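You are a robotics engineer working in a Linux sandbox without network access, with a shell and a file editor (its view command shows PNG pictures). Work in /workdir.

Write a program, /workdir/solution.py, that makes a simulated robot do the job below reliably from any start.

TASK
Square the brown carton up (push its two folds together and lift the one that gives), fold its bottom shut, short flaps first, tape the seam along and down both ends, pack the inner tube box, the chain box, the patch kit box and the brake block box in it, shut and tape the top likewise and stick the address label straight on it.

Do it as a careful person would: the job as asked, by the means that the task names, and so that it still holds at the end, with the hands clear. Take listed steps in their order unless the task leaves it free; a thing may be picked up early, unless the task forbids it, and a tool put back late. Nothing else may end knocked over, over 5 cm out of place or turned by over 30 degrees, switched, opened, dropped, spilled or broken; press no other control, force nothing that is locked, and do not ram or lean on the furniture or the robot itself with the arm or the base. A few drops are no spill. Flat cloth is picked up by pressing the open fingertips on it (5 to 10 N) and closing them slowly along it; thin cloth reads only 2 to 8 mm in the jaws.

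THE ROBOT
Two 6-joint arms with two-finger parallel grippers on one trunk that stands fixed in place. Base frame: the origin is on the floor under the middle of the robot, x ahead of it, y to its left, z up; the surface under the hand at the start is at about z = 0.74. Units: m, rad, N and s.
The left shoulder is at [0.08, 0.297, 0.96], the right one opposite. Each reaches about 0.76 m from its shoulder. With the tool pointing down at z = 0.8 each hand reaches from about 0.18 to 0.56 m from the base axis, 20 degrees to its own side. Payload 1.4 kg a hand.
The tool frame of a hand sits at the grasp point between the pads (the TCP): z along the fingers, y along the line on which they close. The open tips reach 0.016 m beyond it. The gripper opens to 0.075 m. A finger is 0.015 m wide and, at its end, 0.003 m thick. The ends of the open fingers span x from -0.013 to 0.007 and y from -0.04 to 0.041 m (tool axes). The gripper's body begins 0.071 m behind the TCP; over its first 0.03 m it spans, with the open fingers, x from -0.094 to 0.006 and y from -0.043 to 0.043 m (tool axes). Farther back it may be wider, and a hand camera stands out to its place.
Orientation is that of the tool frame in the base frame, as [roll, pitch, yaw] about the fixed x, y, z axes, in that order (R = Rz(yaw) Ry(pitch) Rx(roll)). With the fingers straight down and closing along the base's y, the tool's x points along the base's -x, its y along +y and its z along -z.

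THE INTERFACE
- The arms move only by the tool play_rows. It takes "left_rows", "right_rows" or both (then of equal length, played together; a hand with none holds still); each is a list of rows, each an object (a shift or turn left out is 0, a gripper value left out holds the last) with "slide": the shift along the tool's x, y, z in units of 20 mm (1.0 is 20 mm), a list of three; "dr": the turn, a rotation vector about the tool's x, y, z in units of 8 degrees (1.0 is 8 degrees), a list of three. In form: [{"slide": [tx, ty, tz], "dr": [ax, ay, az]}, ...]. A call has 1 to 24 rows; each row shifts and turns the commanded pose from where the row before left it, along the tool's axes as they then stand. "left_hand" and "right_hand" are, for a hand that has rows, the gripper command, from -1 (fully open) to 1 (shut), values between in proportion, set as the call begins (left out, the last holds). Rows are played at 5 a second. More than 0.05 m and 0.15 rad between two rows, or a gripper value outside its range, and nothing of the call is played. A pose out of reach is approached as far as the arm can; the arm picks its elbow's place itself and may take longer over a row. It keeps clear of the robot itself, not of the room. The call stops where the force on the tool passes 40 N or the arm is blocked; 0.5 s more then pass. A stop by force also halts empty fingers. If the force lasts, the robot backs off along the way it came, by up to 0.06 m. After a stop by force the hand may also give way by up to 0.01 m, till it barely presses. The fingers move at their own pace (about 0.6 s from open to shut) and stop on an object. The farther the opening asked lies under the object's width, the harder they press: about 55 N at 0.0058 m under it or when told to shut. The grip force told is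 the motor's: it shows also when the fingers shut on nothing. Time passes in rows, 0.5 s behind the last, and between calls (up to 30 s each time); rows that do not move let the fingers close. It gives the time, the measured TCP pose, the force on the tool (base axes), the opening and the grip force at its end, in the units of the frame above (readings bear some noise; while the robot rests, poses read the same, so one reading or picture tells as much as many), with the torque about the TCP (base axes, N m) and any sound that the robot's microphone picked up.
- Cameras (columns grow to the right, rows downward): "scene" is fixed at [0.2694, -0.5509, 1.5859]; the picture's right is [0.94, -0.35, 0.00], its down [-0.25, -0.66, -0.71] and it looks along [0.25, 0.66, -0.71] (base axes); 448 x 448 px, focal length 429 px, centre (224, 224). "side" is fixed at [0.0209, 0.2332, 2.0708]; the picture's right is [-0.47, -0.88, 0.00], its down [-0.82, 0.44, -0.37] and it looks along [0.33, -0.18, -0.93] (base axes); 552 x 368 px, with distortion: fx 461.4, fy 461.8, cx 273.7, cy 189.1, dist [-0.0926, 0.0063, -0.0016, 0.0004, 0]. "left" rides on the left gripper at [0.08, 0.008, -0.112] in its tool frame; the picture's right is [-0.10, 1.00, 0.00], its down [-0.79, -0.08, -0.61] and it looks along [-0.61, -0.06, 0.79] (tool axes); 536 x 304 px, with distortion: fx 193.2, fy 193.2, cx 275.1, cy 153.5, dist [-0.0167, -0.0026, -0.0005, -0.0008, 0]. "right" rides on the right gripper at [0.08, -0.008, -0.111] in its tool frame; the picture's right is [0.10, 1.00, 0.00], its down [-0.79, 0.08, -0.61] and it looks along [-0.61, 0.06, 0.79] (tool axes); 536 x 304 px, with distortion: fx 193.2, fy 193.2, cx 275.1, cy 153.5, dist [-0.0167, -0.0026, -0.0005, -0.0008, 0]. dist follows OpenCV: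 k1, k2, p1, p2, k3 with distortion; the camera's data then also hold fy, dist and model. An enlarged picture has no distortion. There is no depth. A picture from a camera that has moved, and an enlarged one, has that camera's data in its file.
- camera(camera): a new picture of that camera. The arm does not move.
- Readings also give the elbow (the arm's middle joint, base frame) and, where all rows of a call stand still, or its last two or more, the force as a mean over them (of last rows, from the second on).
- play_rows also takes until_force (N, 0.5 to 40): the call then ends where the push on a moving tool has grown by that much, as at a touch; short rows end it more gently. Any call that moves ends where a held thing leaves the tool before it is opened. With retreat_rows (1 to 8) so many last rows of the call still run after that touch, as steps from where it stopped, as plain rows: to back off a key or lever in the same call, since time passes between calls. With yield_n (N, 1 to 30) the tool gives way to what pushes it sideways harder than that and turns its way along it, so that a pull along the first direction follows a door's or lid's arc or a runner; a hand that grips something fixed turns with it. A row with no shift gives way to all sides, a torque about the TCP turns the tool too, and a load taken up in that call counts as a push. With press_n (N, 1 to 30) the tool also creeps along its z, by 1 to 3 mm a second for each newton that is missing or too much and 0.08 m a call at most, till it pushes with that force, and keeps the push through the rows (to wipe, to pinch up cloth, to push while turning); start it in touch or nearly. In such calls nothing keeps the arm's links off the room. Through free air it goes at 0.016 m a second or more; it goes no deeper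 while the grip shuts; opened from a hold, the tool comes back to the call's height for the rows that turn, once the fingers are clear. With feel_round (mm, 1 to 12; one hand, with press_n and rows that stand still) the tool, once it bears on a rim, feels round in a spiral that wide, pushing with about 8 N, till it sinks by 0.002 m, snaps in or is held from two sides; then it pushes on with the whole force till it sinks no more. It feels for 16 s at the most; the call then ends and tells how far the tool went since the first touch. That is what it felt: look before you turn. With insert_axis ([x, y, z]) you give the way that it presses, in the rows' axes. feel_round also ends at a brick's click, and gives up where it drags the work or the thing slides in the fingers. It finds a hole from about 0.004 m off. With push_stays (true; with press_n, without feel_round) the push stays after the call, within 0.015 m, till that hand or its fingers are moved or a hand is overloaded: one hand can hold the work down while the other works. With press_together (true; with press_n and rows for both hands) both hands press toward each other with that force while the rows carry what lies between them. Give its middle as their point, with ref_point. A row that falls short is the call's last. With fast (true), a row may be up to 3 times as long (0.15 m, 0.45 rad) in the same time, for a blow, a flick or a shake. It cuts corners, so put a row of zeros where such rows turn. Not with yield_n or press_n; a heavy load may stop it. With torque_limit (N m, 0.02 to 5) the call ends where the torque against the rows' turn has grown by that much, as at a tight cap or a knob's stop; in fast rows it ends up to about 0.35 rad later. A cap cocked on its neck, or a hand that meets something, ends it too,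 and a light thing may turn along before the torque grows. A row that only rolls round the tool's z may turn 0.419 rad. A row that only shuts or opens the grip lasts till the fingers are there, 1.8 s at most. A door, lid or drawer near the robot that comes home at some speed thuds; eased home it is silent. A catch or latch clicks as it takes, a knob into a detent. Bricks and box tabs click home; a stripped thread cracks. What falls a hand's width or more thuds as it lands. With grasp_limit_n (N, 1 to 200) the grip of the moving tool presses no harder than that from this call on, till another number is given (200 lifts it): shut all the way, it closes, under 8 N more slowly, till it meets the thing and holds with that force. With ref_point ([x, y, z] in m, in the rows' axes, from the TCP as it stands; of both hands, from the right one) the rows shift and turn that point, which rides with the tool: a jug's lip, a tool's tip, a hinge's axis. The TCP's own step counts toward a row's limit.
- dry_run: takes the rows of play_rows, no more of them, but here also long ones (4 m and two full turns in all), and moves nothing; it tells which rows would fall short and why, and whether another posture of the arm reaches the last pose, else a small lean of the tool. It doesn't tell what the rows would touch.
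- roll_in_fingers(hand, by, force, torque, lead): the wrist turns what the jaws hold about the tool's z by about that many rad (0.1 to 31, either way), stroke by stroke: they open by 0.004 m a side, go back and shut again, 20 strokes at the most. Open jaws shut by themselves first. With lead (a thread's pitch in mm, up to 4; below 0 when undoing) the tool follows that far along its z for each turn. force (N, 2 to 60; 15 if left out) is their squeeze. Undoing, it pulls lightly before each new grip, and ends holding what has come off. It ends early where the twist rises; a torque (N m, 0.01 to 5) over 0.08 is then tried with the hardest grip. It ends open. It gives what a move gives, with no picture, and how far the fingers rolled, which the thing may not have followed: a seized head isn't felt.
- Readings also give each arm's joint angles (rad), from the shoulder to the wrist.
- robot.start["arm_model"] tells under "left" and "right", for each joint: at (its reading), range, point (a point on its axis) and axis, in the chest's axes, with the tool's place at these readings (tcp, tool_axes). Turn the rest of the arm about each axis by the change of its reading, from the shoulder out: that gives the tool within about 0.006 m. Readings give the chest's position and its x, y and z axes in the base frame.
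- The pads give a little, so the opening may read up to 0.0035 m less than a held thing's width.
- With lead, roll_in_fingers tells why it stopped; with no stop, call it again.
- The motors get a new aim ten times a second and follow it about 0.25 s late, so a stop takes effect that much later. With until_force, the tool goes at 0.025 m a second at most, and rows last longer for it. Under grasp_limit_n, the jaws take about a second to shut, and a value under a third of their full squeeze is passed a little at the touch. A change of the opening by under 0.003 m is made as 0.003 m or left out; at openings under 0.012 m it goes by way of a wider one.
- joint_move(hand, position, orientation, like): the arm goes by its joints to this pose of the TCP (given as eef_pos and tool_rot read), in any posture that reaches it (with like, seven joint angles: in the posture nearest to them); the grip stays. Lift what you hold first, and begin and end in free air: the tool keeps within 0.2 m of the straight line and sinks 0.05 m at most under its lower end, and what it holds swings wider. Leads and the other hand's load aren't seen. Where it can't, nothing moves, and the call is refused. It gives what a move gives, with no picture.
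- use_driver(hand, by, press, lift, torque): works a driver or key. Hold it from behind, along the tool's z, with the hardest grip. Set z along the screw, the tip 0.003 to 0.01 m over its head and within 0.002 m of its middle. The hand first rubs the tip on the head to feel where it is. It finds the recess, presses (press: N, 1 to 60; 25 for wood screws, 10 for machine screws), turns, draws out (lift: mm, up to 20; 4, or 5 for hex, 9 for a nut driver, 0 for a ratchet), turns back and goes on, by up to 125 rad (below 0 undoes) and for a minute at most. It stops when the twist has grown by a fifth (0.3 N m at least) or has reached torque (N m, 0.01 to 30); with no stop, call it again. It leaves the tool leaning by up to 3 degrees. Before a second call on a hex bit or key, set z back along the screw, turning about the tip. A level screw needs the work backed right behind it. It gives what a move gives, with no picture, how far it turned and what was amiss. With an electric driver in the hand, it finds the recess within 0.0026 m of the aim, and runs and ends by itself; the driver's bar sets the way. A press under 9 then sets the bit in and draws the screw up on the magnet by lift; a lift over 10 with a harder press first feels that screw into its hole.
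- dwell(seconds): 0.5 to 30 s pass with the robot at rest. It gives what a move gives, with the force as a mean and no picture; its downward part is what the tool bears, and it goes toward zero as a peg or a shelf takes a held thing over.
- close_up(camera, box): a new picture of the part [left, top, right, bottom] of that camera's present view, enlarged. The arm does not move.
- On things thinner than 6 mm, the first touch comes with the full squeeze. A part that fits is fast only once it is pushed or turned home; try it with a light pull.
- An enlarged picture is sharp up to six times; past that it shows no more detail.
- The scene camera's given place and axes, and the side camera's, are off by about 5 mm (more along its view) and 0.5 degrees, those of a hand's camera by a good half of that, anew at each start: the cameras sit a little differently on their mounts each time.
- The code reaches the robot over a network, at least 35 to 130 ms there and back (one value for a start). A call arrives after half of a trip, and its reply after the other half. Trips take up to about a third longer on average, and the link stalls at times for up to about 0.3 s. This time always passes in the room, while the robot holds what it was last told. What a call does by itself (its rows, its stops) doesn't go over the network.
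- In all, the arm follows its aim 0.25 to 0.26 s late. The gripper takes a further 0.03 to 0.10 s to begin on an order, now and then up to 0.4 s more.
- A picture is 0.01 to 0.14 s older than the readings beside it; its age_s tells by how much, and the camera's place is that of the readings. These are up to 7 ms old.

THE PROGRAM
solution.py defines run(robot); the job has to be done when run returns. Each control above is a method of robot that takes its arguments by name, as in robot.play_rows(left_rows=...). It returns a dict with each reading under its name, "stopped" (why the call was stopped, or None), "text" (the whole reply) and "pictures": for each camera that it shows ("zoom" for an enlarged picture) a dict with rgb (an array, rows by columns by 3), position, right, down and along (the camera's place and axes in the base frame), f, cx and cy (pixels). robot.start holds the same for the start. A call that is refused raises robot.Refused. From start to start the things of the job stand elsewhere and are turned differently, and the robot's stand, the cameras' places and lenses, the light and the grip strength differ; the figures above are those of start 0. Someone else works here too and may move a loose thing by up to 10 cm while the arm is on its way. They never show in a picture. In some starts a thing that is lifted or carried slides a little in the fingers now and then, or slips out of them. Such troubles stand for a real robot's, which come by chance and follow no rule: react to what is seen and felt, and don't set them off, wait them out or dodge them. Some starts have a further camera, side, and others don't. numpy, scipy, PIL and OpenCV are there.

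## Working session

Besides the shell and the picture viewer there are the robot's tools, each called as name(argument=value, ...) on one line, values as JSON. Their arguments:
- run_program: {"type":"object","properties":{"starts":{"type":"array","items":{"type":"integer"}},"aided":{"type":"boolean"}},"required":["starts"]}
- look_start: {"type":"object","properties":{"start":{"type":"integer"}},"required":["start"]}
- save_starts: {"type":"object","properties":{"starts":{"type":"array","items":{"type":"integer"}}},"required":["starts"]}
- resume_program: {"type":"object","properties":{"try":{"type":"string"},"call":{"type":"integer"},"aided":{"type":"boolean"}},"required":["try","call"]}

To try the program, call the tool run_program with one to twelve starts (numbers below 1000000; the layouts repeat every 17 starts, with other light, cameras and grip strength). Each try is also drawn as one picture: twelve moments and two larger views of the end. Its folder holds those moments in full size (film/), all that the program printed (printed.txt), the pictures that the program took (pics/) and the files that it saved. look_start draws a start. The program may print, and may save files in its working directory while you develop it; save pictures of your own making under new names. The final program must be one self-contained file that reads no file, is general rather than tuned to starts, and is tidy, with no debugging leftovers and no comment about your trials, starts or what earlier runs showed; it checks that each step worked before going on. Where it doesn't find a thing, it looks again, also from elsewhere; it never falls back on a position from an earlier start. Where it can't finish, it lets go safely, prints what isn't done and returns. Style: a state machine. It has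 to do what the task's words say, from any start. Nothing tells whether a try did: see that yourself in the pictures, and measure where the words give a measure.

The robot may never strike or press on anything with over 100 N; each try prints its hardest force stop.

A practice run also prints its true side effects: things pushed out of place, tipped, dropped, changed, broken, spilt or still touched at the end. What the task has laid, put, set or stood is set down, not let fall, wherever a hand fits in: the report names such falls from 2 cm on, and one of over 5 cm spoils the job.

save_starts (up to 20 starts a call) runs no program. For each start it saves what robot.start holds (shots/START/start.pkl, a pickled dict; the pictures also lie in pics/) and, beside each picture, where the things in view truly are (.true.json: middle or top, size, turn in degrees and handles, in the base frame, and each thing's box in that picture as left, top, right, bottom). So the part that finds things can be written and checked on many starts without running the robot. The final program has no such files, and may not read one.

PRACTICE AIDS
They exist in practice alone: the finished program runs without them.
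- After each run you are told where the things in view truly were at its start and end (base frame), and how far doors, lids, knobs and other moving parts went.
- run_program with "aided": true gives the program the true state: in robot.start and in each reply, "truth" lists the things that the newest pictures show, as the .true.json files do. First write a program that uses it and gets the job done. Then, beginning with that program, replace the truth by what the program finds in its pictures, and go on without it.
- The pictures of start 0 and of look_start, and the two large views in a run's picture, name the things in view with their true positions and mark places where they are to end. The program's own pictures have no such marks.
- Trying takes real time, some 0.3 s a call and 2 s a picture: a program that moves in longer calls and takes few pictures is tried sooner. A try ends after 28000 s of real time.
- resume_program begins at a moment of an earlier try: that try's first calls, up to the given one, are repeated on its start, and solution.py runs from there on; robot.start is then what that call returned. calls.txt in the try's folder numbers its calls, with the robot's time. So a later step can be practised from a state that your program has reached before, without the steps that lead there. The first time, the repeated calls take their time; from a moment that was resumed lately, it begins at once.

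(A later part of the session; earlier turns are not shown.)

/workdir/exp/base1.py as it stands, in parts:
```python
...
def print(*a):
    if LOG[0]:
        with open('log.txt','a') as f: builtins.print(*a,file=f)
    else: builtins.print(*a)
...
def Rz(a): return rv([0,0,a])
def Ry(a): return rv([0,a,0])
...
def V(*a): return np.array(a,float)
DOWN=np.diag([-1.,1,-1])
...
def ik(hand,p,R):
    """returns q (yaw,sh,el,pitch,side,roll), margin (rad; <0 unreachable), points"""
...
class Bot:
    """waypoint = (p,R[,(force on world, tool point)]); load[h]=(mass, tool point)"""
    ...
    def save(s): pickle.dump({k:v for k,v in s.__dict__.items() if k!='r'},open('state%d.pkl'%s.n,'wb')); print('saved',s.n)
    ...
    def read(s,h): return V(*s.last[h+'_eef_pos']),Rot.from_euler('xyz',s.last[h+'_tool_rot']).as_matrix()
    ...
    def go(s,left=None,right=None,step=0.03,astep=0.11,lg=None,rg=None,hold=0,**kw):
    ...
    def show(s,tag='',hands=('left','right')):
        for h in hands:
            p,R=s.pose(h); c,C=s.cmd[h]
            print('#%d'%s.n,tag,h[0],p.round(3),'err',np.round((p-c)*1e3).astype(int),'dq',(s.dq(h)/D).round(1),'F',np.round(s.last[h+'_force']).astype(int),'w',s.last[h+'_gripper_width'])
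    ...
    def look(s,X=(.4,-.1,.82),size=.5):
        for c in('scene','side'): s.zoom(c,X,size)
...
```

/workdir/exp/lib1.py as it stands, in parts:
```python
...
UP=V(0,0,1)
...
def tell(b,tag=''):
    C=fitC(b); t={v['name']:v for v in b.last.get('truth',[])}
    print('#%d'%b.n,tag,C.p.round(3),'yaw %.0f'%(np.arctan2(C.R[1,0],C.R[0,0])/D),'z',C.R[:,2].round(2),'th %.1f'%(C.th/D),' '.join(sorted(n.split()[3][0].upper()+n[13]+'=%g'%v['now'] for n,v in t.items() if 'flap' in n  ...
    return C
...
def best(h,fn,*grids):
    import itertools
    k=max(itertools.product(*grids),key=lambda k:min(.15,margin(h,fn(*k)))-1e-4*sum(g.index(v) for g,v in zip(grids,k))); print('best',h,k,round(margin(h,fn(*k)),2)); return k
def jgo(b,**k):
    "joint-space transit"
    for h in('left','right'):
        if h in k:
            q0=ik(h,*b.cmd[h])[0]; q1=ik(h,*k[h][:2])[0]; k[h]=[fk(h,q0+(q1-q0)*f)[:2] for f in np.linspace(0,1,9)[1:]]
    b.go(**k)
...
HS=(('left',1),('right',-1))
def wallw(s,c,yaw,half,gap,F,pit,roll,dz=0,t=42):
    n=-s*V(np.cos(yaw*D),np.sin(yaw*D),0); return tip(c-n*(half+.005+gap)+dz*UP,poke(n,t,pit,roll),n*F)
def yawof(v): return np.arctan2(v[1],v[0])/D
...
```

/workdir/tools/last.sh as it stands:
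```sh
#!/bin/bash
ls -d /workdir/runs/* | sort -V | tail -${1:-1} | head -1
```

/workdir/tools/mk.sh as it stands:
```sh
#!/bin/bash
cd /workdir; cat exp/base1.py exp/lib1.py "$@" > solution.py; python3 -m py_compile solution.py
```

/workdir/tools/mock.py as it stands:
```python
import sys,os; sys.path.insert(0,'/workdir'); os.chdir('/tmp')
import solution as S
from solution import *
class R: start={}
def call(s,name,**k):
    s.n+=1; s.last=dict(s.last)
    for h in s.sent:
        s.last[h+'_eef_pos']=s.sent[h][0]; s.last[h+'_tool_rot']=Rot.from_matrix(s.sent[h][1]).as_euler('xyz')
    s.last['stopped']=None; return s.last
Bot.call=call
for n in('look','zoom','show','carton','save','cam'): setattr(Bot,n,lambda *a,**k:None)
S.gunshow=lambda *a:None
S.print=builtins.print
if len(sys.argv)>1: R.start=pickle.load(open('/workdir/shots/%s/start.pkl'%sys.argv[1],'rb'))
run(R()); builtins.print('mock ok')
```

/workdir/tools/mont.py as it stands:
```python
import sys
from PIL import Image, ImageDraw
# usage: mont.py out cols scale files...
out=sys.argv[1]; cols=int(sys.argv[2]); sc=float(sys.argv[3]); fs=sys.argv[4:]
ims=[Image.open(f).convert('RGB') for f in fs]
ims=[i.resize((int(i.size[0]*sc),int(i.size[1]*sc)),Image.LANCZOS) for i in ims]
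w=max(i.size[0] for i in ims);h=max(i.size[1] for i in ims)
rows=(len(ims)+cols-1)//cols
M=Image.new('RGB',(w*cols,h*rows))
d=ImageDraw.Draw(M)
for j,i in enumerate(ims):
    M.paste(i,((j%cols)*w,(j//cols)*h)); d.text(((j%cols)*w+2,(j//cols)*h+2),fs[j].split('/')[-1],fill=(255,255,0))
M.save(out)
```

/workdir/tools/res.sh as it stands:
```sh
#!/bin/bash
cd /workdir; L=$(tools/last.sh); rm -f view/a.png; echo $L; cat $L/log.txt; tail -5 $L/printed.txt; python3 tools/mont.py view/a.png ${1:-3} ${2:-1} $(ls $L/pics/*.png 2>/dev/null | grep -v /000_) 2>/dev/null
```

```bash
cd /workdir && tools/res.sh | tail -n +5
```

```text
{'left': [(60, 50, -90), (60, 50, -90), (70, 50, -90), (70, 50, -90), (70, 50, -90), (70, 50, -90), (70, 50, -90), (70, 50, -90), (70, 50, -90)], 'right': [(60, 0, 0), (60, 0, 0), (60, 0, 0), (60, 0, 0), (60, 0, 0), (60, 0, 0), (60, 0, 0), (60, 0, 0), (60, 0, 0)]}
#79  [ 0.417 -0.126  0.878] yaw 101 z [ 0.99  0.15 -0.08] th 47.5 
#79  l [ 0.389 -0.022  0.877] err [-19 -28  23] dq [0.1 0.2 0.1 1.6 1.1 0.7] F [-3  4  3] w 0.0549
#79  r [ 0.403 -0.23   0.874] err [-3 19 18] dq [-0.   0.1  0.3 -0.1 -1.8 -1.2] F [ 5 -5 -4] w 0.0
#80  [ 0.416 -0.116  0.875] yaw 101 z [ 0.98  0.16 -0.07] th 45.6 
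#80  l [ 0.388 -0.025  0.911] err [-20 -30  27] dq [-0.1  0.8  0.3 -1.1  0.6  0.4] F [ 0  2 -6] w 0.0549
#80  r [ 0.405 -0.229  0.905] err [ 0 20 18] dq [ 0.1  0.2  0.1 -0.8 -1.2 -0.6] F [ 0 -2 -3] w 0.0
#81  [ 0.388 -0.076  0.821] yaw 87 z [ 1.   -0.06 -0.  ] th 75.4 
#81  l [0.38  0.008 0.944] err [-10 -20  25] dq [-0.2  0.2  0.3 -1.5  1.6  1.2] F [ 1 -1 -3] w 0.0549
#81  r [ 0.384 -0.21   0.944] err [-2 18 21] dq [-0.2  0.4 -0.4  0.9 -0.9 -1.4] F [ 6 -3 -1] w 0.0
#82  [ 0.388 -0.076  0.821] yaw 87 z [ 1.   -0.06 -0.  ] th 75.4 
#82  l [0.386 0.008 0.947] err [ -7 -21  27] dq [-0.2 -0.1  0.2 -1.7  0.9  1.3] F [-4  1  0] w 0.0549
#82  r [ 0.384 -0.21   0.944] err [-2 18 21] dq [-0.1  0.3 -0.4  0.9 -0.9 -1.4] F [ 4 -4 -2] w 0.0
#83  [ 0.388 -0.076  0.821] yaw 87 z [ 1.   -0.06 -0.  ] th 75.4 
#83  l [0.39  0.009 0.945] err [ -3 -20  24] dq [-0.3 -0.4  0.7 -2.2  1.2  0.5] F [-5  1  0] w 0.0549
#83  r [ 0.384 -0.21   0.944] err [-2 18 21] dq [-0.2  0.4 -0.4  1.  -0.8 -1.5] F [ 5 -3 -2] w 0.0
#84  [ 0.388 -0.076  0.821] yaw 87 z [ 1.   -0.06 -0.  ] th 75.4 
#84  l [0.396 0.01  0.941] err [  1 -18  21] dq [-0.2 -0.2  0.  -1.2  1.1  1.2] F [-5  1  0] w 0.0549
#84  r [ 0.384 -0.209  0.944] err [-2 18 21] dq [-0.2  0.4 -0.4  0.9 -0.7 -1.5] F [ 5 -4 -2] w 0.0
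#85  [ 0.388 -0.076  0.821] yaw 87 z [ 1.   -0.06 -0.  ] th 75.4 
#85  l [0.4   0.012 0.936] err [  4 -16  16] dq [-0.1 -0.2  0.1 -1.4  1.   1.1] F [-6  0  0] w 0.0549
#85  r [ 0.384 -0.209  0.944] err [-2 18 21] dq [-0.2  0.4 -0.4  0.9 -0.7 -1.5] F [ 4 -4 -2] w 0.0
#86  [ 0.388 -0.076  0.821] yaw 87 z [ 1.   -0.06 -0.  ] th 75.4 
#86  l [0.402 0.014 0.931] err [  4 -15  12] dq [-0.  -0.4  0.4 -1.9  1.2  0.5] F [-6 -1  1] w 0.0549
#86  r [ 0.384 -0.209  0.944] err [-2 18 21] dq [-0.2  0.4 -0.4  0.9 -0.7 -1.5] F [ 6 -2 -1] w 0.0
#87  [ 0.389 -0.073  0.822] yaw 87 z [ 1.   -0.06 -0.  ] th 78.0 
#87  l [0.4   0.029 0.926] err [  2 -20  27] dq [-0.1 -0.6  0.2 -2.7 -2.5 -1.6] F [ 0 -2  6] w 0.0549
#87  r [ 0.383 -0.19   0.924] err [-3 17 21] dq [-0.1  0.3 -0.3  1.  -0.7 -0.7] F [ 5 -3 -1] w 0.0
#87  l [0.4   0.029 0.926] err [  2 -20  27] dq [-0.1 -0.6  0.2 -2.7 -2.5 -1.6] F [ 0 -2  6] w 0.0549
#87  r [ 0.383 -0.19   0.924] err [-3 17 21] dq [-0.1  0.3 -0.3  1.  -0.7 -0.7] F [ 5 -3 -1] w 0.0
#88  [ 0.388 -0.075  0.821] yaw 87 z [ 1.   -0.06 -0.  ] th 76.6 
#89  [ 0.388 -0.077  0.821] yaw 87 z [ 1.   -0.06 -0.  ] th 74.7 
#91  [ 0.389 -0.058  0.824] yaw 87 z [ 1.   -0.05  0.  ] th 88.3 
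saved 91
```

```bash
cd /workdir && python3 - <<'E'
exec(open('/workdir/exp/base1.py').read()+open('/workdir/exp/lib1.py').read())
for h,s in HS:
 for y in(-.12,-.04):
  for yaw in (88,68):
   print(h,y,yaw)
   for t in(60,80):
    print('  ',t,' '.join('%4d'%(100*ik(h,*wallw(s,V(.4,y,.88),yaw,.1135,0,0,s*p,90,0,t)[:2])[1]) for p in range(-180,180,15)))
print('     ',' '.join('%4d'%p for p in range(-180,180,15)))
E
```

```text
left -0.12 88
   60 -114 -125 -138 -152 -149 -121  -82  -35    5   -5   -9   -9   -6    0    6   15   26    9  -17  -40  -60  -77  -91 -103
   80  -59  -66  -71  -71  -64  -44   -4  -12  -58  -92  -96  -74  -54  -35  -17    0   16   14    3   -8  -19  -30  -41  -51
left -0.12 68
   60 -101 -103 -197 -177 -176 -188 -185 -166 -133  -86  -46    2   42   47   45   43   41   40   16  -19  -48  -71  -88  -99
   80 -121 -190 -183 -167 -151 -136 -121 -105  -90  -63  -38  -14   11   13   11    9    7    5    5  -14  -52  -77  -96 -110
left -0.04 88
   60 -145 -158 -172 -134 -117  -97  -74  -47  -17   13   34   32   32   32   34   36   40    9  -25  -55  -79 -100 -117 -132
   80 -123 -143 -163 -184 -111  -81  -47   -9    8   10   11   11   13   16   17   18   19   19   -2  -24  -45  -65  -85 -104
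left -0.04 68
   60 -127 -196 -180 -165 -151 -140 -136 -120  -93  -78  -55  -14   17   47   41   34   28   23   11  -45  -83 -105 -119 -127
   80 -160 -151 -142 -132 -122 -111 -101  -90  -80  -70  -60  -50  -41  -34  -29  -28  -37  -78 -121 -163 -183 -180 -174 -168
right -0.12 88
   60 -191 -122 -115 -106  -96  -85  -71  -56  -38  -20    0   20   41   49   41   32   23   16  -25 -105 -142 -161 -174 -183
   80  -94  -87  -80  -72  -64  -55  -47  -38  -30  -22  -15   -8   -2    1    2    0   -9  -28  -55  -80  -95 -101 -105  -99
right -0.12 68
   60 -199 -211  -96  -82  -67  -51  -33  -13    7   30   49   49   48   47   33   21   13  -29  -78 -113 -138 -157 -173 -186
   80 -206 -224  -79  -62  -45  -28  -11    6   18   17   16   15   14   13   12   11   10    3  -42  -82 -116 -143 -167 -188
right -0.04 88
   60 -174 -185 -123 -111  -97  -82  -64  -44  -22    1   26   51   49   47   45   42   41   14  -33  -73 -104 -128 -146 -161
   80 -126 -111  -97  -83  -68  -54  -40  -25   -9    6   20   18   16   14   11    9    6    4   -9  -71 -112 -140 -161 -178
right -0.04 68
   60 -171 -181 -194 -210  -89  -61  -26   13    7   -4   -9  -10   -8   -3    3    9  -16  -57  -90 -113 -129 -141 -151 -161
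   80 -118 -126 -130 -131 -124 -104  -65  -17  -57  -91  -97  -74  -54  -35  -17  -15  -27  -39  -52  -65  -77  -89 -100 -110
      -180 -165 -150 -135 -120 -105  -90  -75  -60  -45  -30  -15    0   15   30   45   60   75   90  105  120  135  150  165
```

```bash
cd /workdir && cat > exp/e10.py <<'E'
def run(robot):
    b=Bot(robot,'/workdir/runs/016_start14/state76.pkl'); C=tell(b)
    c=C.p+.015*UP; yaw=yawof(C.R[:,0]); c1=V(.4,-.05,.895)
    path=[(c,yaw,0),(c+.03*UP,yaw,0)]+[(V(.4,-.05,.915),yaw,a) for a in(15,45,75,90)]+[(c1,yaw,90)]
    def both(i,gap,F,dz=0): x=path[i]; return {h:wallw(s,x[0],x[1],.1135,gap,F,s*(60-x[2]),90,dz,62) for h,s in HS}
    jgo(b,**both(0,.03,0,dz=.07),lg=.06,rg=.06); b.go(**both(0,.02,0)); b.go(**both(0,-.003,12),step=.008); tell(b); b.show()
    for i in range(1,len(path)): b.go(**both(i,-.003,12),step=.015); tell(b)
    b.show()
    for z in(-.015,-.03): b.go(**both(-1,-.003,12,z),step=.005); tell(b)
    b.go(**both(-1,0,0,z),step=.005); b.go(**both(-1,.025,0,z),step=.005); tell(b); b.save()
E
tools/mk.sh exp/e10.py && python3 tools/mock.py | grep -v '^#'
```

```text
mock ok
```

resume_program(try="016_start14", call=76, aided=true)

```text
start 14: the program ran to its end; ended at 167 s after 13 calls; force stops 0; side effects: spares carton back is still touched; picture: runs/030_start14/film.png
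truly, at the start (base frame, m): brown carton middle [0.4, -0.04, 0.742], turned -90.0 degrees; inner tube box middle [0.32, 0.155, 0.761], turned 2.0 degrees; brown carton inside top [0.355, -0.04, 0.823], turned -90.0 degrees; chain box middle [0.298, 0.248, 0.755], turned 59.0 degrees; patch kit box middle [0.45, 0.15, 0.752], turned -93.0 degrees; brake block box middle [0.423, 0.265, 0.755], turned -76.0 degrees; address label middle [0.575, 0.19, 0.815], turned -90.0 degrees; brown carton left bottom flap middle [0.313, -0.01, 0.748], turned to 0.0 degrees (shut 90.0, open 0.0); brown carton front bottom flap middle [0.309, -0.04, 0.742], turned to 0.0 degrees (shut 90.0, open 0.0); brown carton back bottom flap middle [0.309, -0.2, 0.751], turned to 0.0 degrees (shut 90.0, open 0.0); brown carton left wall middle [0.4, -0.01, 0.748], turned to 2.0 degrees (shut 90.0, open 0.0); brown carton right bottom flap middle [0.312, -0.23, 0.745], turned to -0.0 degrees (shut 90.0, open 0.0); brown carton back wall middle [0.4, -0.2, 0.751], turned to 178.0 degrees (shut 90.0, open 0.0); brown carton right wall middle [0.4, -0.23, 0.745], turned to 2.0 degrees (shut 90.0, open 0.0); brown carton left top flap middle [0.487, -0.01, 0.748], turned to 0.0 degrees (shut 90.0, open 0.0); brown carton front top flap middle [0.491, -0.04, 0.742], turned to 0.0 degrees (shut 90.0, open 0.0)
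truly, at the end (base frame, m): inner tube box middle [0.319, 0.16, 0.761], turned 1.0 degrees; brown carton inside top [0.335, 0.014, 0.834], turned -90.0 degrees; chain box middle [0.298, 0.248, 0.755], turned 59.0 degrees; patch kit box middle [0.45, 0.168, 0.752], turned -97.0 degrees; brake block box middle [0.423, 0.265, 0.755], turned -76.0 degrees; address label middle [0.575, 0.19, 0.815], turned -90.0 degrees; brown carton left wall middle [0.38, 0.076, 0.824], turned to 50.7 degrees (shut 90.0, open 0.0); brown carton left top flap middle [0.467, 0.076, 0.824], turned to 0.0 degrees (shut 90.0, open 0.0); brown carton right wall middle [0.378, -0.145, 0.799], turned to 50.7 degrees (shut 90.0, open 0.0); brown carton back wall middle [0.379, -0.091, 0.87], turned to 129.3 degrees (shut 90.0, open 0.0); brown carton right top flap middle [0.466, -0.145, 0.799], turned to 0.5 degrees (shut 90.0, open 0.0); brown carton left bottom flap middle [0.292, 0.076, 0.823], turned to 0.9 degrees (shut 90.0, open 0.0); brown carton back top flap middle [0.47, -0.092, 0.87], turned to 0.2 degrees (shut 90.0, open 0.0); brown carton right bottom flap middle [0.291, -0.145, 0.799], turned to 0.0 degrees (shut 90.0, open 0.0); brown carton front top flap middle [0.471, 0.022, 0.754], turned to 0.9 degrees (shut 90.0, open 0.0); brown carton back bottom flap middle [0.287, -0.091, 0.87], turned to 0.1 degrees (shut 90.0, open 0.0)
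truly, parts that move: brown carton left bottom flap turns from 90 (shut) to 0 (open) degrees: 0 at the start, 0 to 0.9 on the way, 0.9 at the end; brown carton front bottom flap turns from 90 (shut) to 0 (open) degrees: 0 at the start, 0 to 0.2 on the way, 0.2 at the end; brown carton back bottom flap turns from 90 (shut) to 0 (open) degrees: 0 at the start, 0 to 0.1 on the way, 0.1 at the end; brown carton left wall turns from 90 (shut) to 0 (open) degrees: 2 at the start, 2 to 89.2 on the way, 50.7 at the end; brown carton right bottom flap turns from 90 (shut) to 0 (open) degrees: -0 at the start, -0 to 0.1 on the way, 0 at the end; brown carton back wall turns from 90 (shut) to 0 (open) degrees: 178 at the start, 90.8 to 178 on the way, 129.3 at the end; brown carton right wall turns from 90 (shut) to 0 (open) degrees: 2 at the start, 2 to 89.2 on the way, 50.7 at the end; brown carton left top flap turns from 90 (shut) to 0 (open) degrees: 0 at the start, 0 to 0 on the way, 0 at the end
```

```bash
cd /workdir && tools/res.sh
```

```text
/workdir/runs/030_start14
#76  [ 0.41  -0.122  0.823] yaw 88 z [ 1.   -0.03 -0.  ] th 85.8 
#79  [ 0.414 -0.122  0.824] yaw 88 z [ 1.   -0.04  0.01] th 89.2 
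#79  l [0.402 0.006 0.846] err [-6 -2  4] dq [ 1.  -0.2  0.4  1.   0.6  0.8] F [-2 18  2] w 0.0598
#79  r [ 0.394 -0.249  0.842] err [-5  3 -1] dq [-0.9  0.1 -0.1 -0.3 -1.7 -0.6] F [  2 -15  -4] w 0.0602
#80  [ 0.418 -0.122  0.852] yaw 88 z [ 1.   -0.03  0.01] th 88.1 
#81  [ 0.388 -0.05   0.865] yaw 90 z [ 1.   -0.01 -0.03] th 68.1 
#82  [ 0.384 -0.036  0.822] yaw 87 z [ 1.   -0.04  0.  ] th 78.4 
#83  [ 0.384 -0.036  0.822] yaw 87 z [ 1.   -0.04  0.  ] th 78.4 
#84  [ 0.384 -0.037  0.822] yaw 87 z [ 1.   -0.04  0.  ] th 77.8 
#85  [ 0.386 -0.037  0.823] yaw 87 z [ 1.   -0.05 -0.03] th 77.8 
#85  l [0.411 0.071 0.924] err [ 3 -8 22] dq [ 0.1 -0.5 -0.3  0.9 -3.3  0.8] F [-1  2  8] w 0.0595
#85  r [ 0.406 -0.17   0.927] err [ 7 10 26] dq [ 0.1 -0.8 -0.1  2.6  4.4 -1.8] F [-1 -4 11] w 0.0595
#86  [ 0.389 -0.037  0.825] yaw 87 z [ 1.   -0.05 -0.07] th 77.7 
#87  [ 0.39  -0.038  0.825] yaw 87 z [ 1.   -0.04 -0.08] th 77.3 
#89  [ 0.384 -0.035  0.813] yaw 88 z [ 1.   -0.03  0.  ] th 53.5 
saved 89
```

```bash
cd /workdir && cat > exp/e10.py <<'E'
def run(robot):
    b=Bot(robot,'/workdir/runs/016_start14/state76.pkl'); C=tell(b)
    c=C.p+.015*UP; yaw=yawof(C.R[:,0]); c1=V(.4,-.05,.895)
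    path=[(c,yaw,0),(c+.03*UP,yaw,0),(c+.05*UP,yaw,0),(c+.075*UP,yaw,0)]+[(V(.4,y,.915),yaw,a) for y,a in((-.1,0),(-.08,0),(-.05,0),(-.05,8),(-.05,15),(-.05,30))]
    def both(i,gap,F,dz=0): x=path[i]; return {h:wallw(s,x[0],x[1],.1135,gap,F,s*(60-x[2]),90,dz,62) for h,s in HS}
    jgo(b,**both(0,.03,0,dz=.07),lg=.06,rg=.06); b.go(**both(0,.02,0)); b.go(**both(0,-.003,12),step=.008); tell(b); b.show()
    for i in range(1,len(path)): b.go(**both(i,-.003,12),step=.01); tell(b); b.show()
E
tools/mk.sh exp/e10.py && python3 tools/mock.py | grep -v '^#'
```

```text
mock ok
```

resume_program(try="016_start14", call=76, aided=true)

```text
start 14: the program ran to its end; ended at 164 s after 12 calls; force stops 0; side effects: spares carton right is still touched; spares carton left is still touched; picture: runs/031_start14/film.png
truly, at the start (base frame, m): brown carton middle [0.4, -0.04, 0.742], turned -90.0 degrees; inner tube box middle [0.32, 0.155, 0.761], turned 2.0 degrees; brown carton inside top [0.355, -0.04, 0.823], turned -90.0 degrees; chain box middle [0.298, 0.248, 0.755], turned 59.0 degrees; patch kit box middle [0.45, 0.15, 0.752], turned -93.0 degrees; brake block box middle [0.423, 0.265, 0.755], turned -76.0 degrees; address label middle [0.575, 0.19, 0.815], turned -90.0 degrees; brown carton left bottom flap middle [0.313, -0.01, 0.748], turned to 0.0 degrees (shut 90.0, open 0.0); brown carton front bottom flap middle [0.309, -0.04, 0.742], turned to 0.0 degrees (shut 90.0, open 0.0); brown carton back bottom flap middle [0.309, -0.2, 0.751], turned to 0.0 degrees (shut 90.0, open 0.0); brown carton left wall middle [0.4, -0.01, 0.748], turned to 2.0 degrees (shut 90.0, open 0.0); brown carton right bottom flap middle [0.312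, -0.23, 0.745], turned to -0.0 degrees (shut 90.0, open 0.0); brown carton back wall middle [0.4, -0.2, 0.751], turned to 178.0 degrees (shut 90.0, open 0.0); brown carton right wall middle [0.4, -0.23, 0.745], turned to 2.0 degrees (shut 90.0, open 0.0); brown carton left top flap middle [0.487, -0.01, 0.748], turned to 0.0 degrees (shut 90.0, open 0.0); brown carton front top flap middle [0.491, -0.04, 0.742], turned to 0.0 degrees (shut 90.0, open 0.0)
truly, at the end (base frame, m): brown carton middle [0.388, -0.032, 0.77], turned -88.0 degrees; inner tube box middle [0.32, 0.155, 0.761], turned 2.0 degrees; brown carton inside top [0.343, -0.012, 0.849], turned -88.0 degrees; chain box middle [0.298, 0.248, 0.755], turned 59.0 degrees; patch kit box middle [0.45, 0.15, 0.752], turned -93.0 degrees; brake block box middle [0.423, 0.265, 0.755], turned -76.0 degrees; address label middle [0.575, 0.19, 0.815], turned -90.0 degrees; brown carton right wall middle [0.391, -0.148, 0.879], turned to 69.0 degrees (shut 90.0, open 0.0); brown carton right bottom flap middle [0.304, -0.151, 0.878], turned to 0.1 degrees (shut 90.0, open 0.0); brown carton left wall middle [0.385, 0.068, 0.824], turned to 69.0 degrees (shut 90.0, open 0.0); brown carton right top flap middle [0.478, -0.146, 0.879], turned to -0.0 degrees (shut 90.0, open 0.0); brown carton back wall middle [0.387, -0.048, 0.933], turned to 111.0 degrees (shut 90.0, open 0.0); brown carton left top flap middle [0.472, 0.071, 0.825], turned to 0.0 degrees (shut 90.0, open 0.0); brown carton left bottom flap middle [0.298, 0.066, 0.823], turned to 0.0 degrees (shut 90.0, open 0.0); brown carton back top flap middle [0.479, -0.046, 0.933], turned to 0.0 degrees (shut 90.0, open 0.0); brown carton back bottom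 flap middle [0.296, -0.051, 0.932], turned to 0.0 degrees (shut 90.0, open 0.0)
truly, parts that move: brown carton left bottom flap turns from 90 (shut) to 0 (open) degrees: 0 at the start, 0 to 0 on the way, 0 at the end; brown carton front bottom flap turns from 90 (shut) to 0 (open) degrees: 0 at the start, 0 to 0.4 on the way, 0.4 at the end; brown carton back bottom flap turns from 90 (shut) to 0 (open) degrees: 0 at the start, 0 to 0 on the way, 0 at the end; brown carton left wall turns from 90 (shut) to 0 (open) degrees: 2 at the start, 2 to 89.1 on the way, 69 at the end; brown carton right bottom flap turns from 90 (shut) to 0 (open) degrees: -0 at the start, -0 to 0.1 on the way, 0.1 at the end; brown carton back wall turns from 90 (shut) to 0 (open) degrees: 178 at the start, 91 to 178 on the way, 111 at the end; brown carton right wall turns from 90 (shut) to 0 (open) degrees: 2 at the start, 2 to 89 on the way, 69 at the end; brown carton left top flap turns from 90 (shut) to 0 (open) degrees: 0 at the start, 0 to 0 on the way, 0 at the end
```

```bash
cd /workdir && tools/res.sh
```

```text
/workdir/runs/031_start14
#76  [ 0.41  -0.122  0.823] yaw 88 z [ 1.   -0.03 -0.  ] th 85.8 
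#79  [ 0.415 -0.121  0.824] yaw 88 z [ 1.   -0.03  0.01] th 89.0 
#79  l [0.402 0.006 0.846] err [-6 -1  4] dq [ 0.9 -0.2  0.4  0.9  0.8  1. ] F [-2 18  2] w 0.0598
#79  r [ 0.394 -0.249  0.842] err [-5  3 -1] dq [-0.8  0.2 -0.5  0.6 -1.7 -1. ] F [  2 -14  -4] w 0.0602
#80  [ 0.418 -0.122  0.852] yaw 88 z [ 1.   -0.03  0.01] th 87.3 
#80  l [0.405 0.006 0.872] err [-3 -2 -1] dq [0.8 0.6 0.1 0.5 2.  1.3] F [ 3 14 -7] w 0.0598
#80  r [ 0.397 -0.249  0.873] err [-2  2  1] dq [-0.7  0.  -0.5 -0.6 -1.9 -0.1] F [  2 -13  -4] w 0.0602
#81  [ 0.418 -0.122  0.871] yaw 88 z [ 1.   -0.04  0.01] th 87.6 
#81  l [0.405 0.006 0.891] err [-2 -2 -1] dq [0.8 0.6 0.1 0.5 2.1 1.3] F [ 4 13 -6] w 0.0598
#81  r [ 0.397 -0.249  0.892] err [-2  2  0] dq [-0.7  0.2 -0.4 -0.9 -1.9 -0.2] F [  2 -11  -3] w 0.0602
#82  [ 0.419 -0.122  0.897] yaw 88 z [ 1.   -0.04  0.02] th 88.0 
#82  l [0.406 0.006 0.918] err [-2 -2  1] dq [0.9 0.4 0.  0.4 2.1 1.4] F [ 3 13 -6] w 0.0598
#82  r [ 0.397 -0.249  0.917] err [-2  2  0] dq [-0.7 -0.  -0.1 -1.8 -2.   0.2] F [  4 -14  -4] w 0.0602
#83  [ 0.409 -0.1    0.896] yaw 85 z [ 1.   -0.08  0.01] th 87.0 
#83  l [0.401 0.029 0.913] err [ 4 -1 -6] dq [0.6 0.7 0.  1.2 4.7 1.2] F [ 5 12 -6] w 0.0598
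#83  r [ 0.383 -0.226  0.92 ] err [-6  3  1] dq [-0.7 -0.   0.1  0.1 -1.3 -0.6] F [  2 -14  -3] w 0.0602
#84  [ 0.41  -0.081  0.898] yaw 86 z [ 1.   -0.07  0.01] th 87.9 
#84  l [0.401 0.048 0.916] err [ 4 -1 -3] dq [0.6 0.6 0.  0.2 4.5 0.6] F [ 4 11 -8] w 0.0598
#84  r [ 0.384 -0.207  0.921] err [-5  2  2] dq [-0.8 -0.2 -0.3  0.9 -1.2 -1.1] F [  2 -15  -4] w 0.0602
#85  [ 0.409 -0.05   0.898] yaw 84 z [ 0.99 -0.1   0.02] th 88.9 
#85  l [0.404 0.08  0.916] err [ 6  1 -3] dq [0.8 0.3 0.  0.1 5.1 0.7] F [ 4 11 -7] w 0.0598
#85  r [ 0.381 -0.175  0.921] err [-9  4  3] dq [-0.6 -0.3  0.3  0.6 -0.7 -0.6] F [ -1 -15   2] w 0.0602
#86  [ 0.407 -0.05   0.897] yaw 87 z [ 0.99 -0.06 -0.11] th 86.4 
#86  l [0.4   0.08  0.915] err [ 2  0 -4] dq [ 0.8  0.4  0.4 -0.3  4.4  1.7] F [ 0 12 -6] w 0.0598
#86  r [ 0.386 -0.177  0.924] err [-4  3  4] dq [-0.6  0.   0.3 -2.1 -1.2  0.6] F [  0 -12  -4] w 0.0602
#87  [ 0.39  -0.046  0.859] yaw 91 z [ 1.    0.01 -0.03] th 68.7 
#87  l [0.392 0.074 0.925] err [-7 -6  5] dq [ 0.2  0.4 -0.2 -0.4  0.5  1.4] F [ 0  1 -5] w 0.0598
#87  r [ 0.384 -0.173  0.925] err [-7  7  5] dq [-0.   0.   0.1 -0.9 -0.4  0.1] F [-2 -1 -2] w 0.0602
#88  [ 0.389 -0.04   0.851] yaw 92 z [1.   0.03 0.01] th 69.0 
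#88  l [0.397 0.072 0.93 ] err [-4 -7  8] dq [-0.   0.1 -0.2 -1.3  1.   1.2] F [ 0  1 -3] w 0.0598
#88  r [ 0.388 -0.172  0.932] err [-5  7 10] dq [-0.  -0.6  0.3 -1.9  0.2  0.2] F [-4  0  1] w 0.0602
```

```bash
cd /workdir
cat > exp/e11.py <<'E'
def run(robot):
    b=Bot(robot,'/workdir/runs/016_start14/state76.pkl'); C=tell(b)
    c=C.p-.118*C.R[:,2]-.012*UP; yaw=yawof(C.R[:,0])
    def both(c,yaw,pit,back=0):
        Z=Rz((yaw-90)*D); R=Z@Ry(-pit*D)@DOWN
        return {h:(c+Z@V(0,s*.1117,0)-back*R[:,2],R) for h,s in HS}
    jgo(b,**both(c+.11*UP,yaw,35),lg=.06,rg=.06); b.go(**both(c,yaw,35),step=.02); tell(b)
    b.go(lg=0,rg=0,hold=8,grasp_limit_n=2); tell(b); b.show(); print(b.last['left_finger_force'],b.last['right_finger_force']); b.look()
    c1=V(.37,-.09,1.0)
    for f in(.25,.5,.75,1): b.go(**both(c+(c1-c)*V(f*f,f,f),yaw,35),step=.012); tell(b)
    b.show()
    b.go(**both(c1,yaw,18)); tell(b); b.show()
    for z in(.985,.975):
        c1[2]=z; b.go(**both(c1,yaw,18),step=.005); tell(b)
    b.show(); b.save()
E
tools/mk.sh exp/e11.py && python3 tools/mock.py | grep -v '^#'
```

```text
39.8 33.7
mock ok
```

resume_program(try="016_start14", call=76, aided=true)

```text
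start 14: the program ran to its end; ended at 166 s after 12 calls; force stops 0; side effects: none; picture: runs/032_start14/film.png
truly, at the start (base frame, m): brown carton middle [0.4, -0.04, 0.742], turned -90.0 degrees; inner tube box middle [0.32, 0.155, 0.761], turned 2.0 degrees; brown carton inside top [0.355, -0.04, 0.823], turned -90.0 degrees; chain box middle [0.298, 0.248, 0.755], turned 59.0 degrees; patch kit box middle [0.45, 0.15, 0.752], turned -93.0 degrees; brake block box middle [0.423, 0.265, 0.755], turned -76.0 degrees; address label middle [0.575, 0.19, 0.815], turned -90.0 degrees; brown carton left bottom flap middle [0.313, -0.01, 0.748], turned to 0.0 degrees (shut 90.0, open 0.0); brown carton front bottom flap middle [0.309, -0.04, 0.742], turned to 0.0 degrees (shut 90.0, open 0.0); brown carton back bottom flap middle [0.309, -0.2, 0.751], turned to 0.0 degrees (shut 90.0, open 0.0); brown carton left wall middle [0.4, -0.01, 0.748], turned to 2.0 degrees (shut 90.0, open 0.0); brown carton right bottom flap middle [0.312, -0.23, 0.745], turned to -0.0 degrees (shut 90.0, open 0.0); brown carton back wall middle [0.4, -0.2, 0.751], turned to 178.0 degrees (shut 90.0, open 0.0); brown carton right wall middle [0.4, -0.23, 0.745], turned to 2.0 degrees (shut 90.0, open 0.0); brown carton left top flap middle [0.487, -0.01, 0.748], turned to 0.0 degrees (shut 90.0, open 0.0); brown carton front top flap middle [0.491, -0.04, 0.742], turned to 0.0 degrees (shut 90.0, open 0.0)
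truly, at the end (base frame, m): brown carton middle [0.463, -0.06, 0.742], turned -110.0 degrees; inner tube box middle [0.32, 0.155, 0.761], turned 2.0 degrees; brown carton inside top [0.421, -0.045, 0.823], turned -110.0 degrees; chain box middle [0.298, 0.248, 0.755], turned 59.0 degrees; patch kit box middle [0.45, 0.15, 0.752], turned -93.0 degrees; brake block box middle [0.423, 0.265, 0.755], turned -76.0 degrees; address label middle [0.575, 0.19, 0.815], turned -90.0 degrees; brown carton back wall middle [0.419, -0.18, 0.842], turned to 142.8 degrees (shut 90.0, open 0.0); brown carton back bottom flap middle [0.333, -0.148, 0.841], turned to 1.7 degrees (shut 90.0, open 0.0); brown carton left bottom flap middle [0.397, 0.015, 0.794], turned to -0.3 degrees (shut 90.0, open 0.0); brown carton right bottom flap middle [0.321, -0.195, 0.79], turned to -1.2 degrees (shut 90.0, open 0.0); brown carton right wall middle [0.403, -0.224, 0.791], turned to 37.2 degrees (shut 90.0, open 0.0); brown carton back top flap middle [0.505, -0.211, 0.842], turned to 0.0 degrees (shut 90.0, open 0.0); brown carton left wall middle [0.479, -0.015, 0.794], turned to 37.2 degrees (shut 90.0, open 0.0); brown carton right top flap middle [0.485, -0.254, 0.79], turned to -0.0 degrees (shut 90.0, open 0.0); brown carton front bottom flap middle [0.377, -0.029, 0.742], turned to 0.9 degrees (shut 90.0, open 0.0)
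truly, parts that move: brown carton left bottom flap turns from 90 (shut) to 0 (open) degrees: 0 at the start, -0.3 to 0.1 on the way, -0.3 at the end; brown carton front bottom flap turns from 90 (shut) to 0 (open) degrees: 0 at the start, 0 to 0.9 on the way, 0.9 at the end; brown carton back bottom flap turns from 90 (shut) to 0 (open) degrees: 0 at the start, 0 to 2.5 on the way, 1.7 at the end; brown carton left wall turns from 90 (shut) to 0 (open) degrees: 2 at the start, 2 to 85.8 on the way, 37.2 at the end; brown carton right bottom flap turns from 90 (shut) to 0 (open) degrees: -0 at the start, -1.2 to 0.1 on the way, -1.2 at the end; brown carton back wall turns from 90 (shut) to 0 (open) degrees: 178 at the start, 94.2 to 178 on the way, 142.8 at the end; brown carton right wall turns from 90 (shut) to 0 (open) degrees: 2 at the start, 2 to 85.8 on the way, 37.2 at the end; brown carton left top flap turns from 90 (shut) to 0 (open) degrees: 0 at the start, 0 to 0 on the way, 0 at the end
```

```bash
cd /workdir && tools/res.sh 2 .7
```

```text
/workdir/runs/032_start14
#76  [ 0.41  -0.122  0.823] yaw 88 z [ 1.   -0.03 -0.  ] th 85.8 
   #78 None ["left hand out of reach, approached as far as the arm can: row 6 (row 6: the arm would meet the robot's body; short by 0.014 m and 0.0 rad)", "right hand out of reach, approached as far as the arm can: row 6 (row 6: the arm would meet the robot's body; short by 0.015 m and 0.0 rad)"]
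#78  [ 0.435 -0.131  0.776] yaw 71 z [ 0.95 -0.32  0.  ] th 24.0 Bb=2.5
#79  [ 0.437 -0.129  0.777] yaw 70 z [ 0.94 -0.35 -0.  ] th 24.4 Bb=1.9
#79  l [ 0.293 -0.006  0.825] err [-2  0 14] dq [-0.3 -2.  -0.9  3.1  0.  -0.2] F [ 0 -1  0] w 0.0
#79  r [ 0.286 -0.23   0.825] err [-2 -1 13] dq [ 0.2 -4.  -1.7  6.2 -0.2 -0.1] F [0 0 0] w 0.0007
12.5 0.2
#82  [ 0.441 -0.12   0.792] yaw 70 z [ 0.94 -0.34  0.  ] th 37.2 Bb=1.7
#83  [ 0.441 -0.12   0.792] yaw 70 z [ 0.94 -0.34  0.  ] th 37.2 Bb=1.7
#84  [ 0.441 -0.12   0.792] yaw 70 z [ 0.94 -0.34  0.  ] th 37.2 Bb=1.7
#85  [ 0.441 -0.12   0.792] yaw 70 z [ 0.94 -0.34  0.  ] th 37.2 Bb=1.7
#85  l [0.376 0.02  1.014] err [ 2 -2 14] dq [-0.1 -0.2 -2.6  1.7  0.5 -0.7] F [-4  4 -2] w 0.0
#85  r [ 0.369 -0.2    1.017] err [ 3  2 17] dq [ 0.3 -0.1 -3.3  2.3 -0.6  0.7] F [-3  0 -3] w 0.0007
#86  [ 0.441 -0.12   0.792] yaw 70 z [ 0.94 -0.34  0.  ] th 37.2 Bb=1.7
#86  l [0.376 0.02  1.014] err [ 2 -1 14] dq [-0.1  0.3 -3.6  2.2  0.7 -0.5] F [-4  6 -5] w 0.0
#86  r [ 0.368 -0.201  1.016] err [ 2  1 16] dq [ 0.2 -0.1 -3.5  2.5 -0.4  0.4] F [-5 -2 -4] w 0.0007
#87  [ 0.441 -0.12   0.792] yaw 70 z [ 0.94 -0.34  0.  ] th 37.2 Bb=1.7
#88  [ 0.441 -0.12   0.792] yaw 70 z [ 0.94 -0.34  0.  ] th 37.2 Bb=1.7
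#88  l [0.373 0.024 0.986] err [-1  3 11] dq [ 0.   0.5 -3.3  3.6  0.5 -0.4] F [ 6 -6  3] w 0.0
#88  r [ 0.363 -0.202  0.99 ] err [-3  0 15] dq [ 0.3  0.1 -3.5  4.3 -0.4  0.5] F [5 2 3] w 0.0007
saved 88
```

```bash
cd /workdir
cat > exp/e10.py <<'E'
def run(robot):
    b=Bot(robot,'/workdir/runs/016_start14/state76.pkl'); C=tell(b)
    c=C.p-.03*C.R[:,2]-.02*UP; yaw=yawof(C.R[:,0]); yaw1=120; c1=V(.37,-.08,.92)-.015*V(np.sin(yaw1*D),-np.cos(yaw1*D),0); cm=V(.36,-.11,.92)
    k={h:best(h,lambda p,p1,r:[wallw(s,c,yaw,.1135,.03,0,s*p,r),wallw(s,cm,yaw,.1135,0,0,s*p1,r),wallw(s,c1,yaw1,.1135,.02,0,s*(p1+(15 if s<0 else 0)),r)],[30,15],[-10,0,10,20,30,45],[150 if s>0 else 30]) for h,s in HS}
    def both(c,yaw,gap,F,i,dz=0): return {h:wallw(s,c,yaw,.1135,gap,F,s*(k[h][0]*(1-i)+i*k[h][1]+(s<0)*(yaw-88)/2),k[h][2],dz) for h,s in HS}
    jgo(b,**both(c,yaw,.03,0,0,dz=.07)); b.go(**both(c,yaw,.02,0,0)); b.go(**both(c,yaw,-.002,6,0),step=.008); tell(b); b.show()
    for f in(.25,.5,.75,1): b.go(**both(c+(cm-c)*f,yaw,-.002,6,f*f),step=.01); tell(b)
    b.show()
    for f in(.33,.66,1): b.go(**both(cm+(c1-cm)*f,yaw+(yaw1-yaw)*f,-.002,6,1),step=.015)
    tell(b); b.show()
    for z in(.9,.885):
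        c1[2]=z; b.go(**both(c1,yaw1,-.002,6,1),step=.005); tell(b)
    b.go(**both(c1,yaw1,.0,0,1),step=.005); b.go(**both(c1,yaw1,.025,0,1),step=.005); tell(b); b.save()
E
tools/mk.sh exp/e10.py && python3 tools/mock.py | grep -v '^#'
```

```text
best left (30, -10, 150) 0.28
best right (30, 10, 30) 0.2
mock ok
```

resume_program(try="016_start14", call=76, aided=true)

```text
start 14: the program ran to its end; ended at 166 s after 14 calls; force stops 0; side effects: spares carton back is still touched; picture: runs/033_start14/film.png
truly, at the start (base frame, m): brown carton middle [0.4, -0.04, 0.742], turned -90.0 degrees; inner tube box middle [0.32, 0.155, 0.761], turned 2.0 degrees; brown carton inside top [0.355, -0.04, 0.823], turned -90.0 degrees; chain box middle [0.298, 0.248, 0.755], turned 59.0 degrees; patch kit box middle [0.45, 0.15, 0.752], turned -93.0 degrees; brake block box middle [0.423, 0.265, 0.755], turned -76.0 degrees; address label middle [0.575, 0.19, 0.815], turned -90.0 degrees; brown carton left bottom flap middle [0.313, -0.01, 0.748], turned to 0.0 degrees (shut 90.0, open 0.0); brown carton front bottom flap middle [0.309, -0.04, 0.742], turned to 0.0 degrees (shut 90.0, open 0.0); brown carton back bottom flap middle [0.309, -0.2, 0.751], turned to 0.0 degrees (shut 90.0, open 0.0); brown carton left wall middle [0.4, -0.01, 0.748], turned to 2.0 degrees (shut 90.0, open 0.0); brown carton right bottom flap middle [0.312, -0.23, 0.745], turned to -0.0 degrees (shut 90.0, open 0.0); brown carton back wall middle [0.4, -0.2, 0.751], turned to 178.0 degrees (shut 90.0, open 0.0); brown carton right wall middle [0.4, -0.23, 0.745], turned to 2.0 degrees (shut 90.0, open 0.0); brown carton left top flap middle [0.487, -0.01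, 0.748], turned to 0.0 degrees (shut 90.0, open 0.0); brown carton front top flap middle [0.491, -0.04, 0.742], turned to 0.0 degrees (shut 90.0, open 0.0)
truly, at the end (base frame, m): brown carton middle [0.419, -0.067, 0.742], turned -99.0 degrees; inner tube box middle [0.32, 0.155, 0.761], turned 2.0 degrees; chain box middle [0.298, 0.248, 0.755], turned 59.0 degrees; patch kit box middle [0.45, 0.15, 0.752], turned -93.0 degrees; brake block box middle [0.423, 0.265, 0.755], turned -76.0 degrees; address label middle [0.575, 0.19, 0.815], turned -90.0 degrees; brown carton back wall middle [0.407, -0.142, 0.886], turned to 118.6 degrees (shut 90.0, open 0.0); brown carton right wall middle [0.396, -0.215, 0.813], turned to 61.4 degrees (shut 90.0, open 0.0); brown carton back top flap middle [0.498, -0.156, 0.886], turned to 0.1 degrees (shut 90.0, open 0.0); brown carton right top flap middle [0.483, -0.228, 0.813], turned to -0.0 degrees (shut 90.0, open 0.0); brown carton left bottom flap middle [0.344, 0.019, 0.815], turned to -0.1 degrees (shut 90.0, open 0.0); brown carton back bottom flap middle [0.317, -0.129, 0.885], turned to 0.7 degrees (shut 90.0, open 0.0); brown carton right bottom flap middle [0.31, -0.202, 0.813], turned to 0.0 degrees (shut 90.0, open 0.0); brown carton left wall middle [0.43, 0.006, 0.815], turned to 61.4 degrees (shut 90.0, open 0.0); brown carton front bottom flap middle [0.329, -0.053, 0.742], turned to 0.2 degrees (shut 90.0, open 0.0); brown carton front top flap middle [0.509, -0.081, 0.742], turned to 0.2 degrees (shut 90.0, open 0.0)
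truly, parts that move: brown carton left bottom flap turns from 90 (shut) to 0 (open) degrees: 0 at the start, -0.1 to 0 on the way, -0.1 at the end; brown carton front bottom flap turns from 90 (shut) to 0 (open) degrees: 0 at the start, 0 to 0.2 on the way, 0.2 at the end; brown carton back bottom flap turns from 90 (shut) to 0 (open) degrees: 0 at the start, 0 to 0.7 on the way, 0.7 at the end; brown carton left wall turns from 90 (shut) to 0 (open) degrees: 2 at the start, 2 to 85.8 on the way, 61.4 at the end; brown carton right bottom flap turns from 90 (shut) to 0 (open) degrees: -0 at the start, -0 to 0.1 on the way, 0 at the end; brown carton back wall turns from 90 (shut) to 0 (open) degrees: 178 at the start, 94.2 to 178 on the way, 118.6 at the end; brown carton right wall turns from 90 (shut) to 0 (open) degrees: 2 at the start, 2 to 85.8 on the way, 61.4 at the end; brown carton left top flap turns from 90 (shut) to 0 (open) degrees: 0 at the start, 0 to 0 on the way, 0 at the end
```

```bash
cd /workdir && tools/res.sh 2 .7
```

```text
/workdir/runs/033_start14
#76  [ 0.41  -0.122  0.823] yaw 88 z [ 1.   -0.03 -0.  ] th 85.8 
best left (30, -10, 150) 0.28
best right (30, 10, 30) 0.2
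#79  [ 0.413 -0.125  0.823] yaw 88 z [ 1.   -0.03  0.  ] th 83.2 
#79  l [0.379 0.004 0.819] err [ 2 -3  6] dq [ 0.5 -0.3  0.2  2.   2.2  1.9] F [-3 10  2] w 0.0
#79  r [ 0.366 -0.246  0.813] err [-4  2  0] dq [-0.4  0.1 -0.1 -0.3 -3.1 -2.4] F [-2 -8 -1] w 0.0
#80  [ 0.412 -0.123  0.837] yaw 86 z [ 1.   -0.08 -0.  ] th 61.8 
#81  [ 0.41  -0.116  0.846] yaw 84 z [ 1.  -0.1  0. ] th 60.9 
#82  [ 0.409 -0.107  0.85 ] yaw 82 z [ 0.99 -0.13 -0.01] th 63.0 
#83  [ 0.414 -0.09   0.82 ] yaw 81 z [ 0.99 -0.16 -0.  ] th 72.7 
#83  l [0.371 0.007 0.939] err [  5 -10   7] dq [-0.2 -0.7  1.  -2.5  1.1  0.3] F [-7  1  0] w 0.0
#83  r [ 0.353 -0.225  0.942] err [ 0 12 11] dq [ 0.2 -0.2  0.1 -0.9  0.7 -0.5] F [-5  1  0] w 0.0
#86  [ 0.414 -0.09   0.82 ] yaw 80 z [ 0.99 -0.17 -0.  ] th 72.7 
#86  l [0.303 0.014 0.945] err [  8 -10  13] dq [-0.1  0.5 -0.2  1.4 -0.9  1.6] F [ 4 -1  1] w 0.0
#86  r [ 0.405 -0.19   0.94 ] err [-12  11   9] dq [ 0.1 -0.6  0.8 -1.3 -0.5  1.1] F [-7  0  0] w 0.0
#87  [ 0.414 -0.09   0.82 ] yaw 80 z [ 0.99 -0.17 -0.  ] th 72.7 
#88  [ 0.413 -0.092  0.819] yaw 81 z [ 0.99 -0.16 -0.  ] th 71.0 
#90  [ 0.413 -0.105  0.814] yaw 81 z [ 0.99 -0.15  0.  ] th 61.4 
saved 90
```

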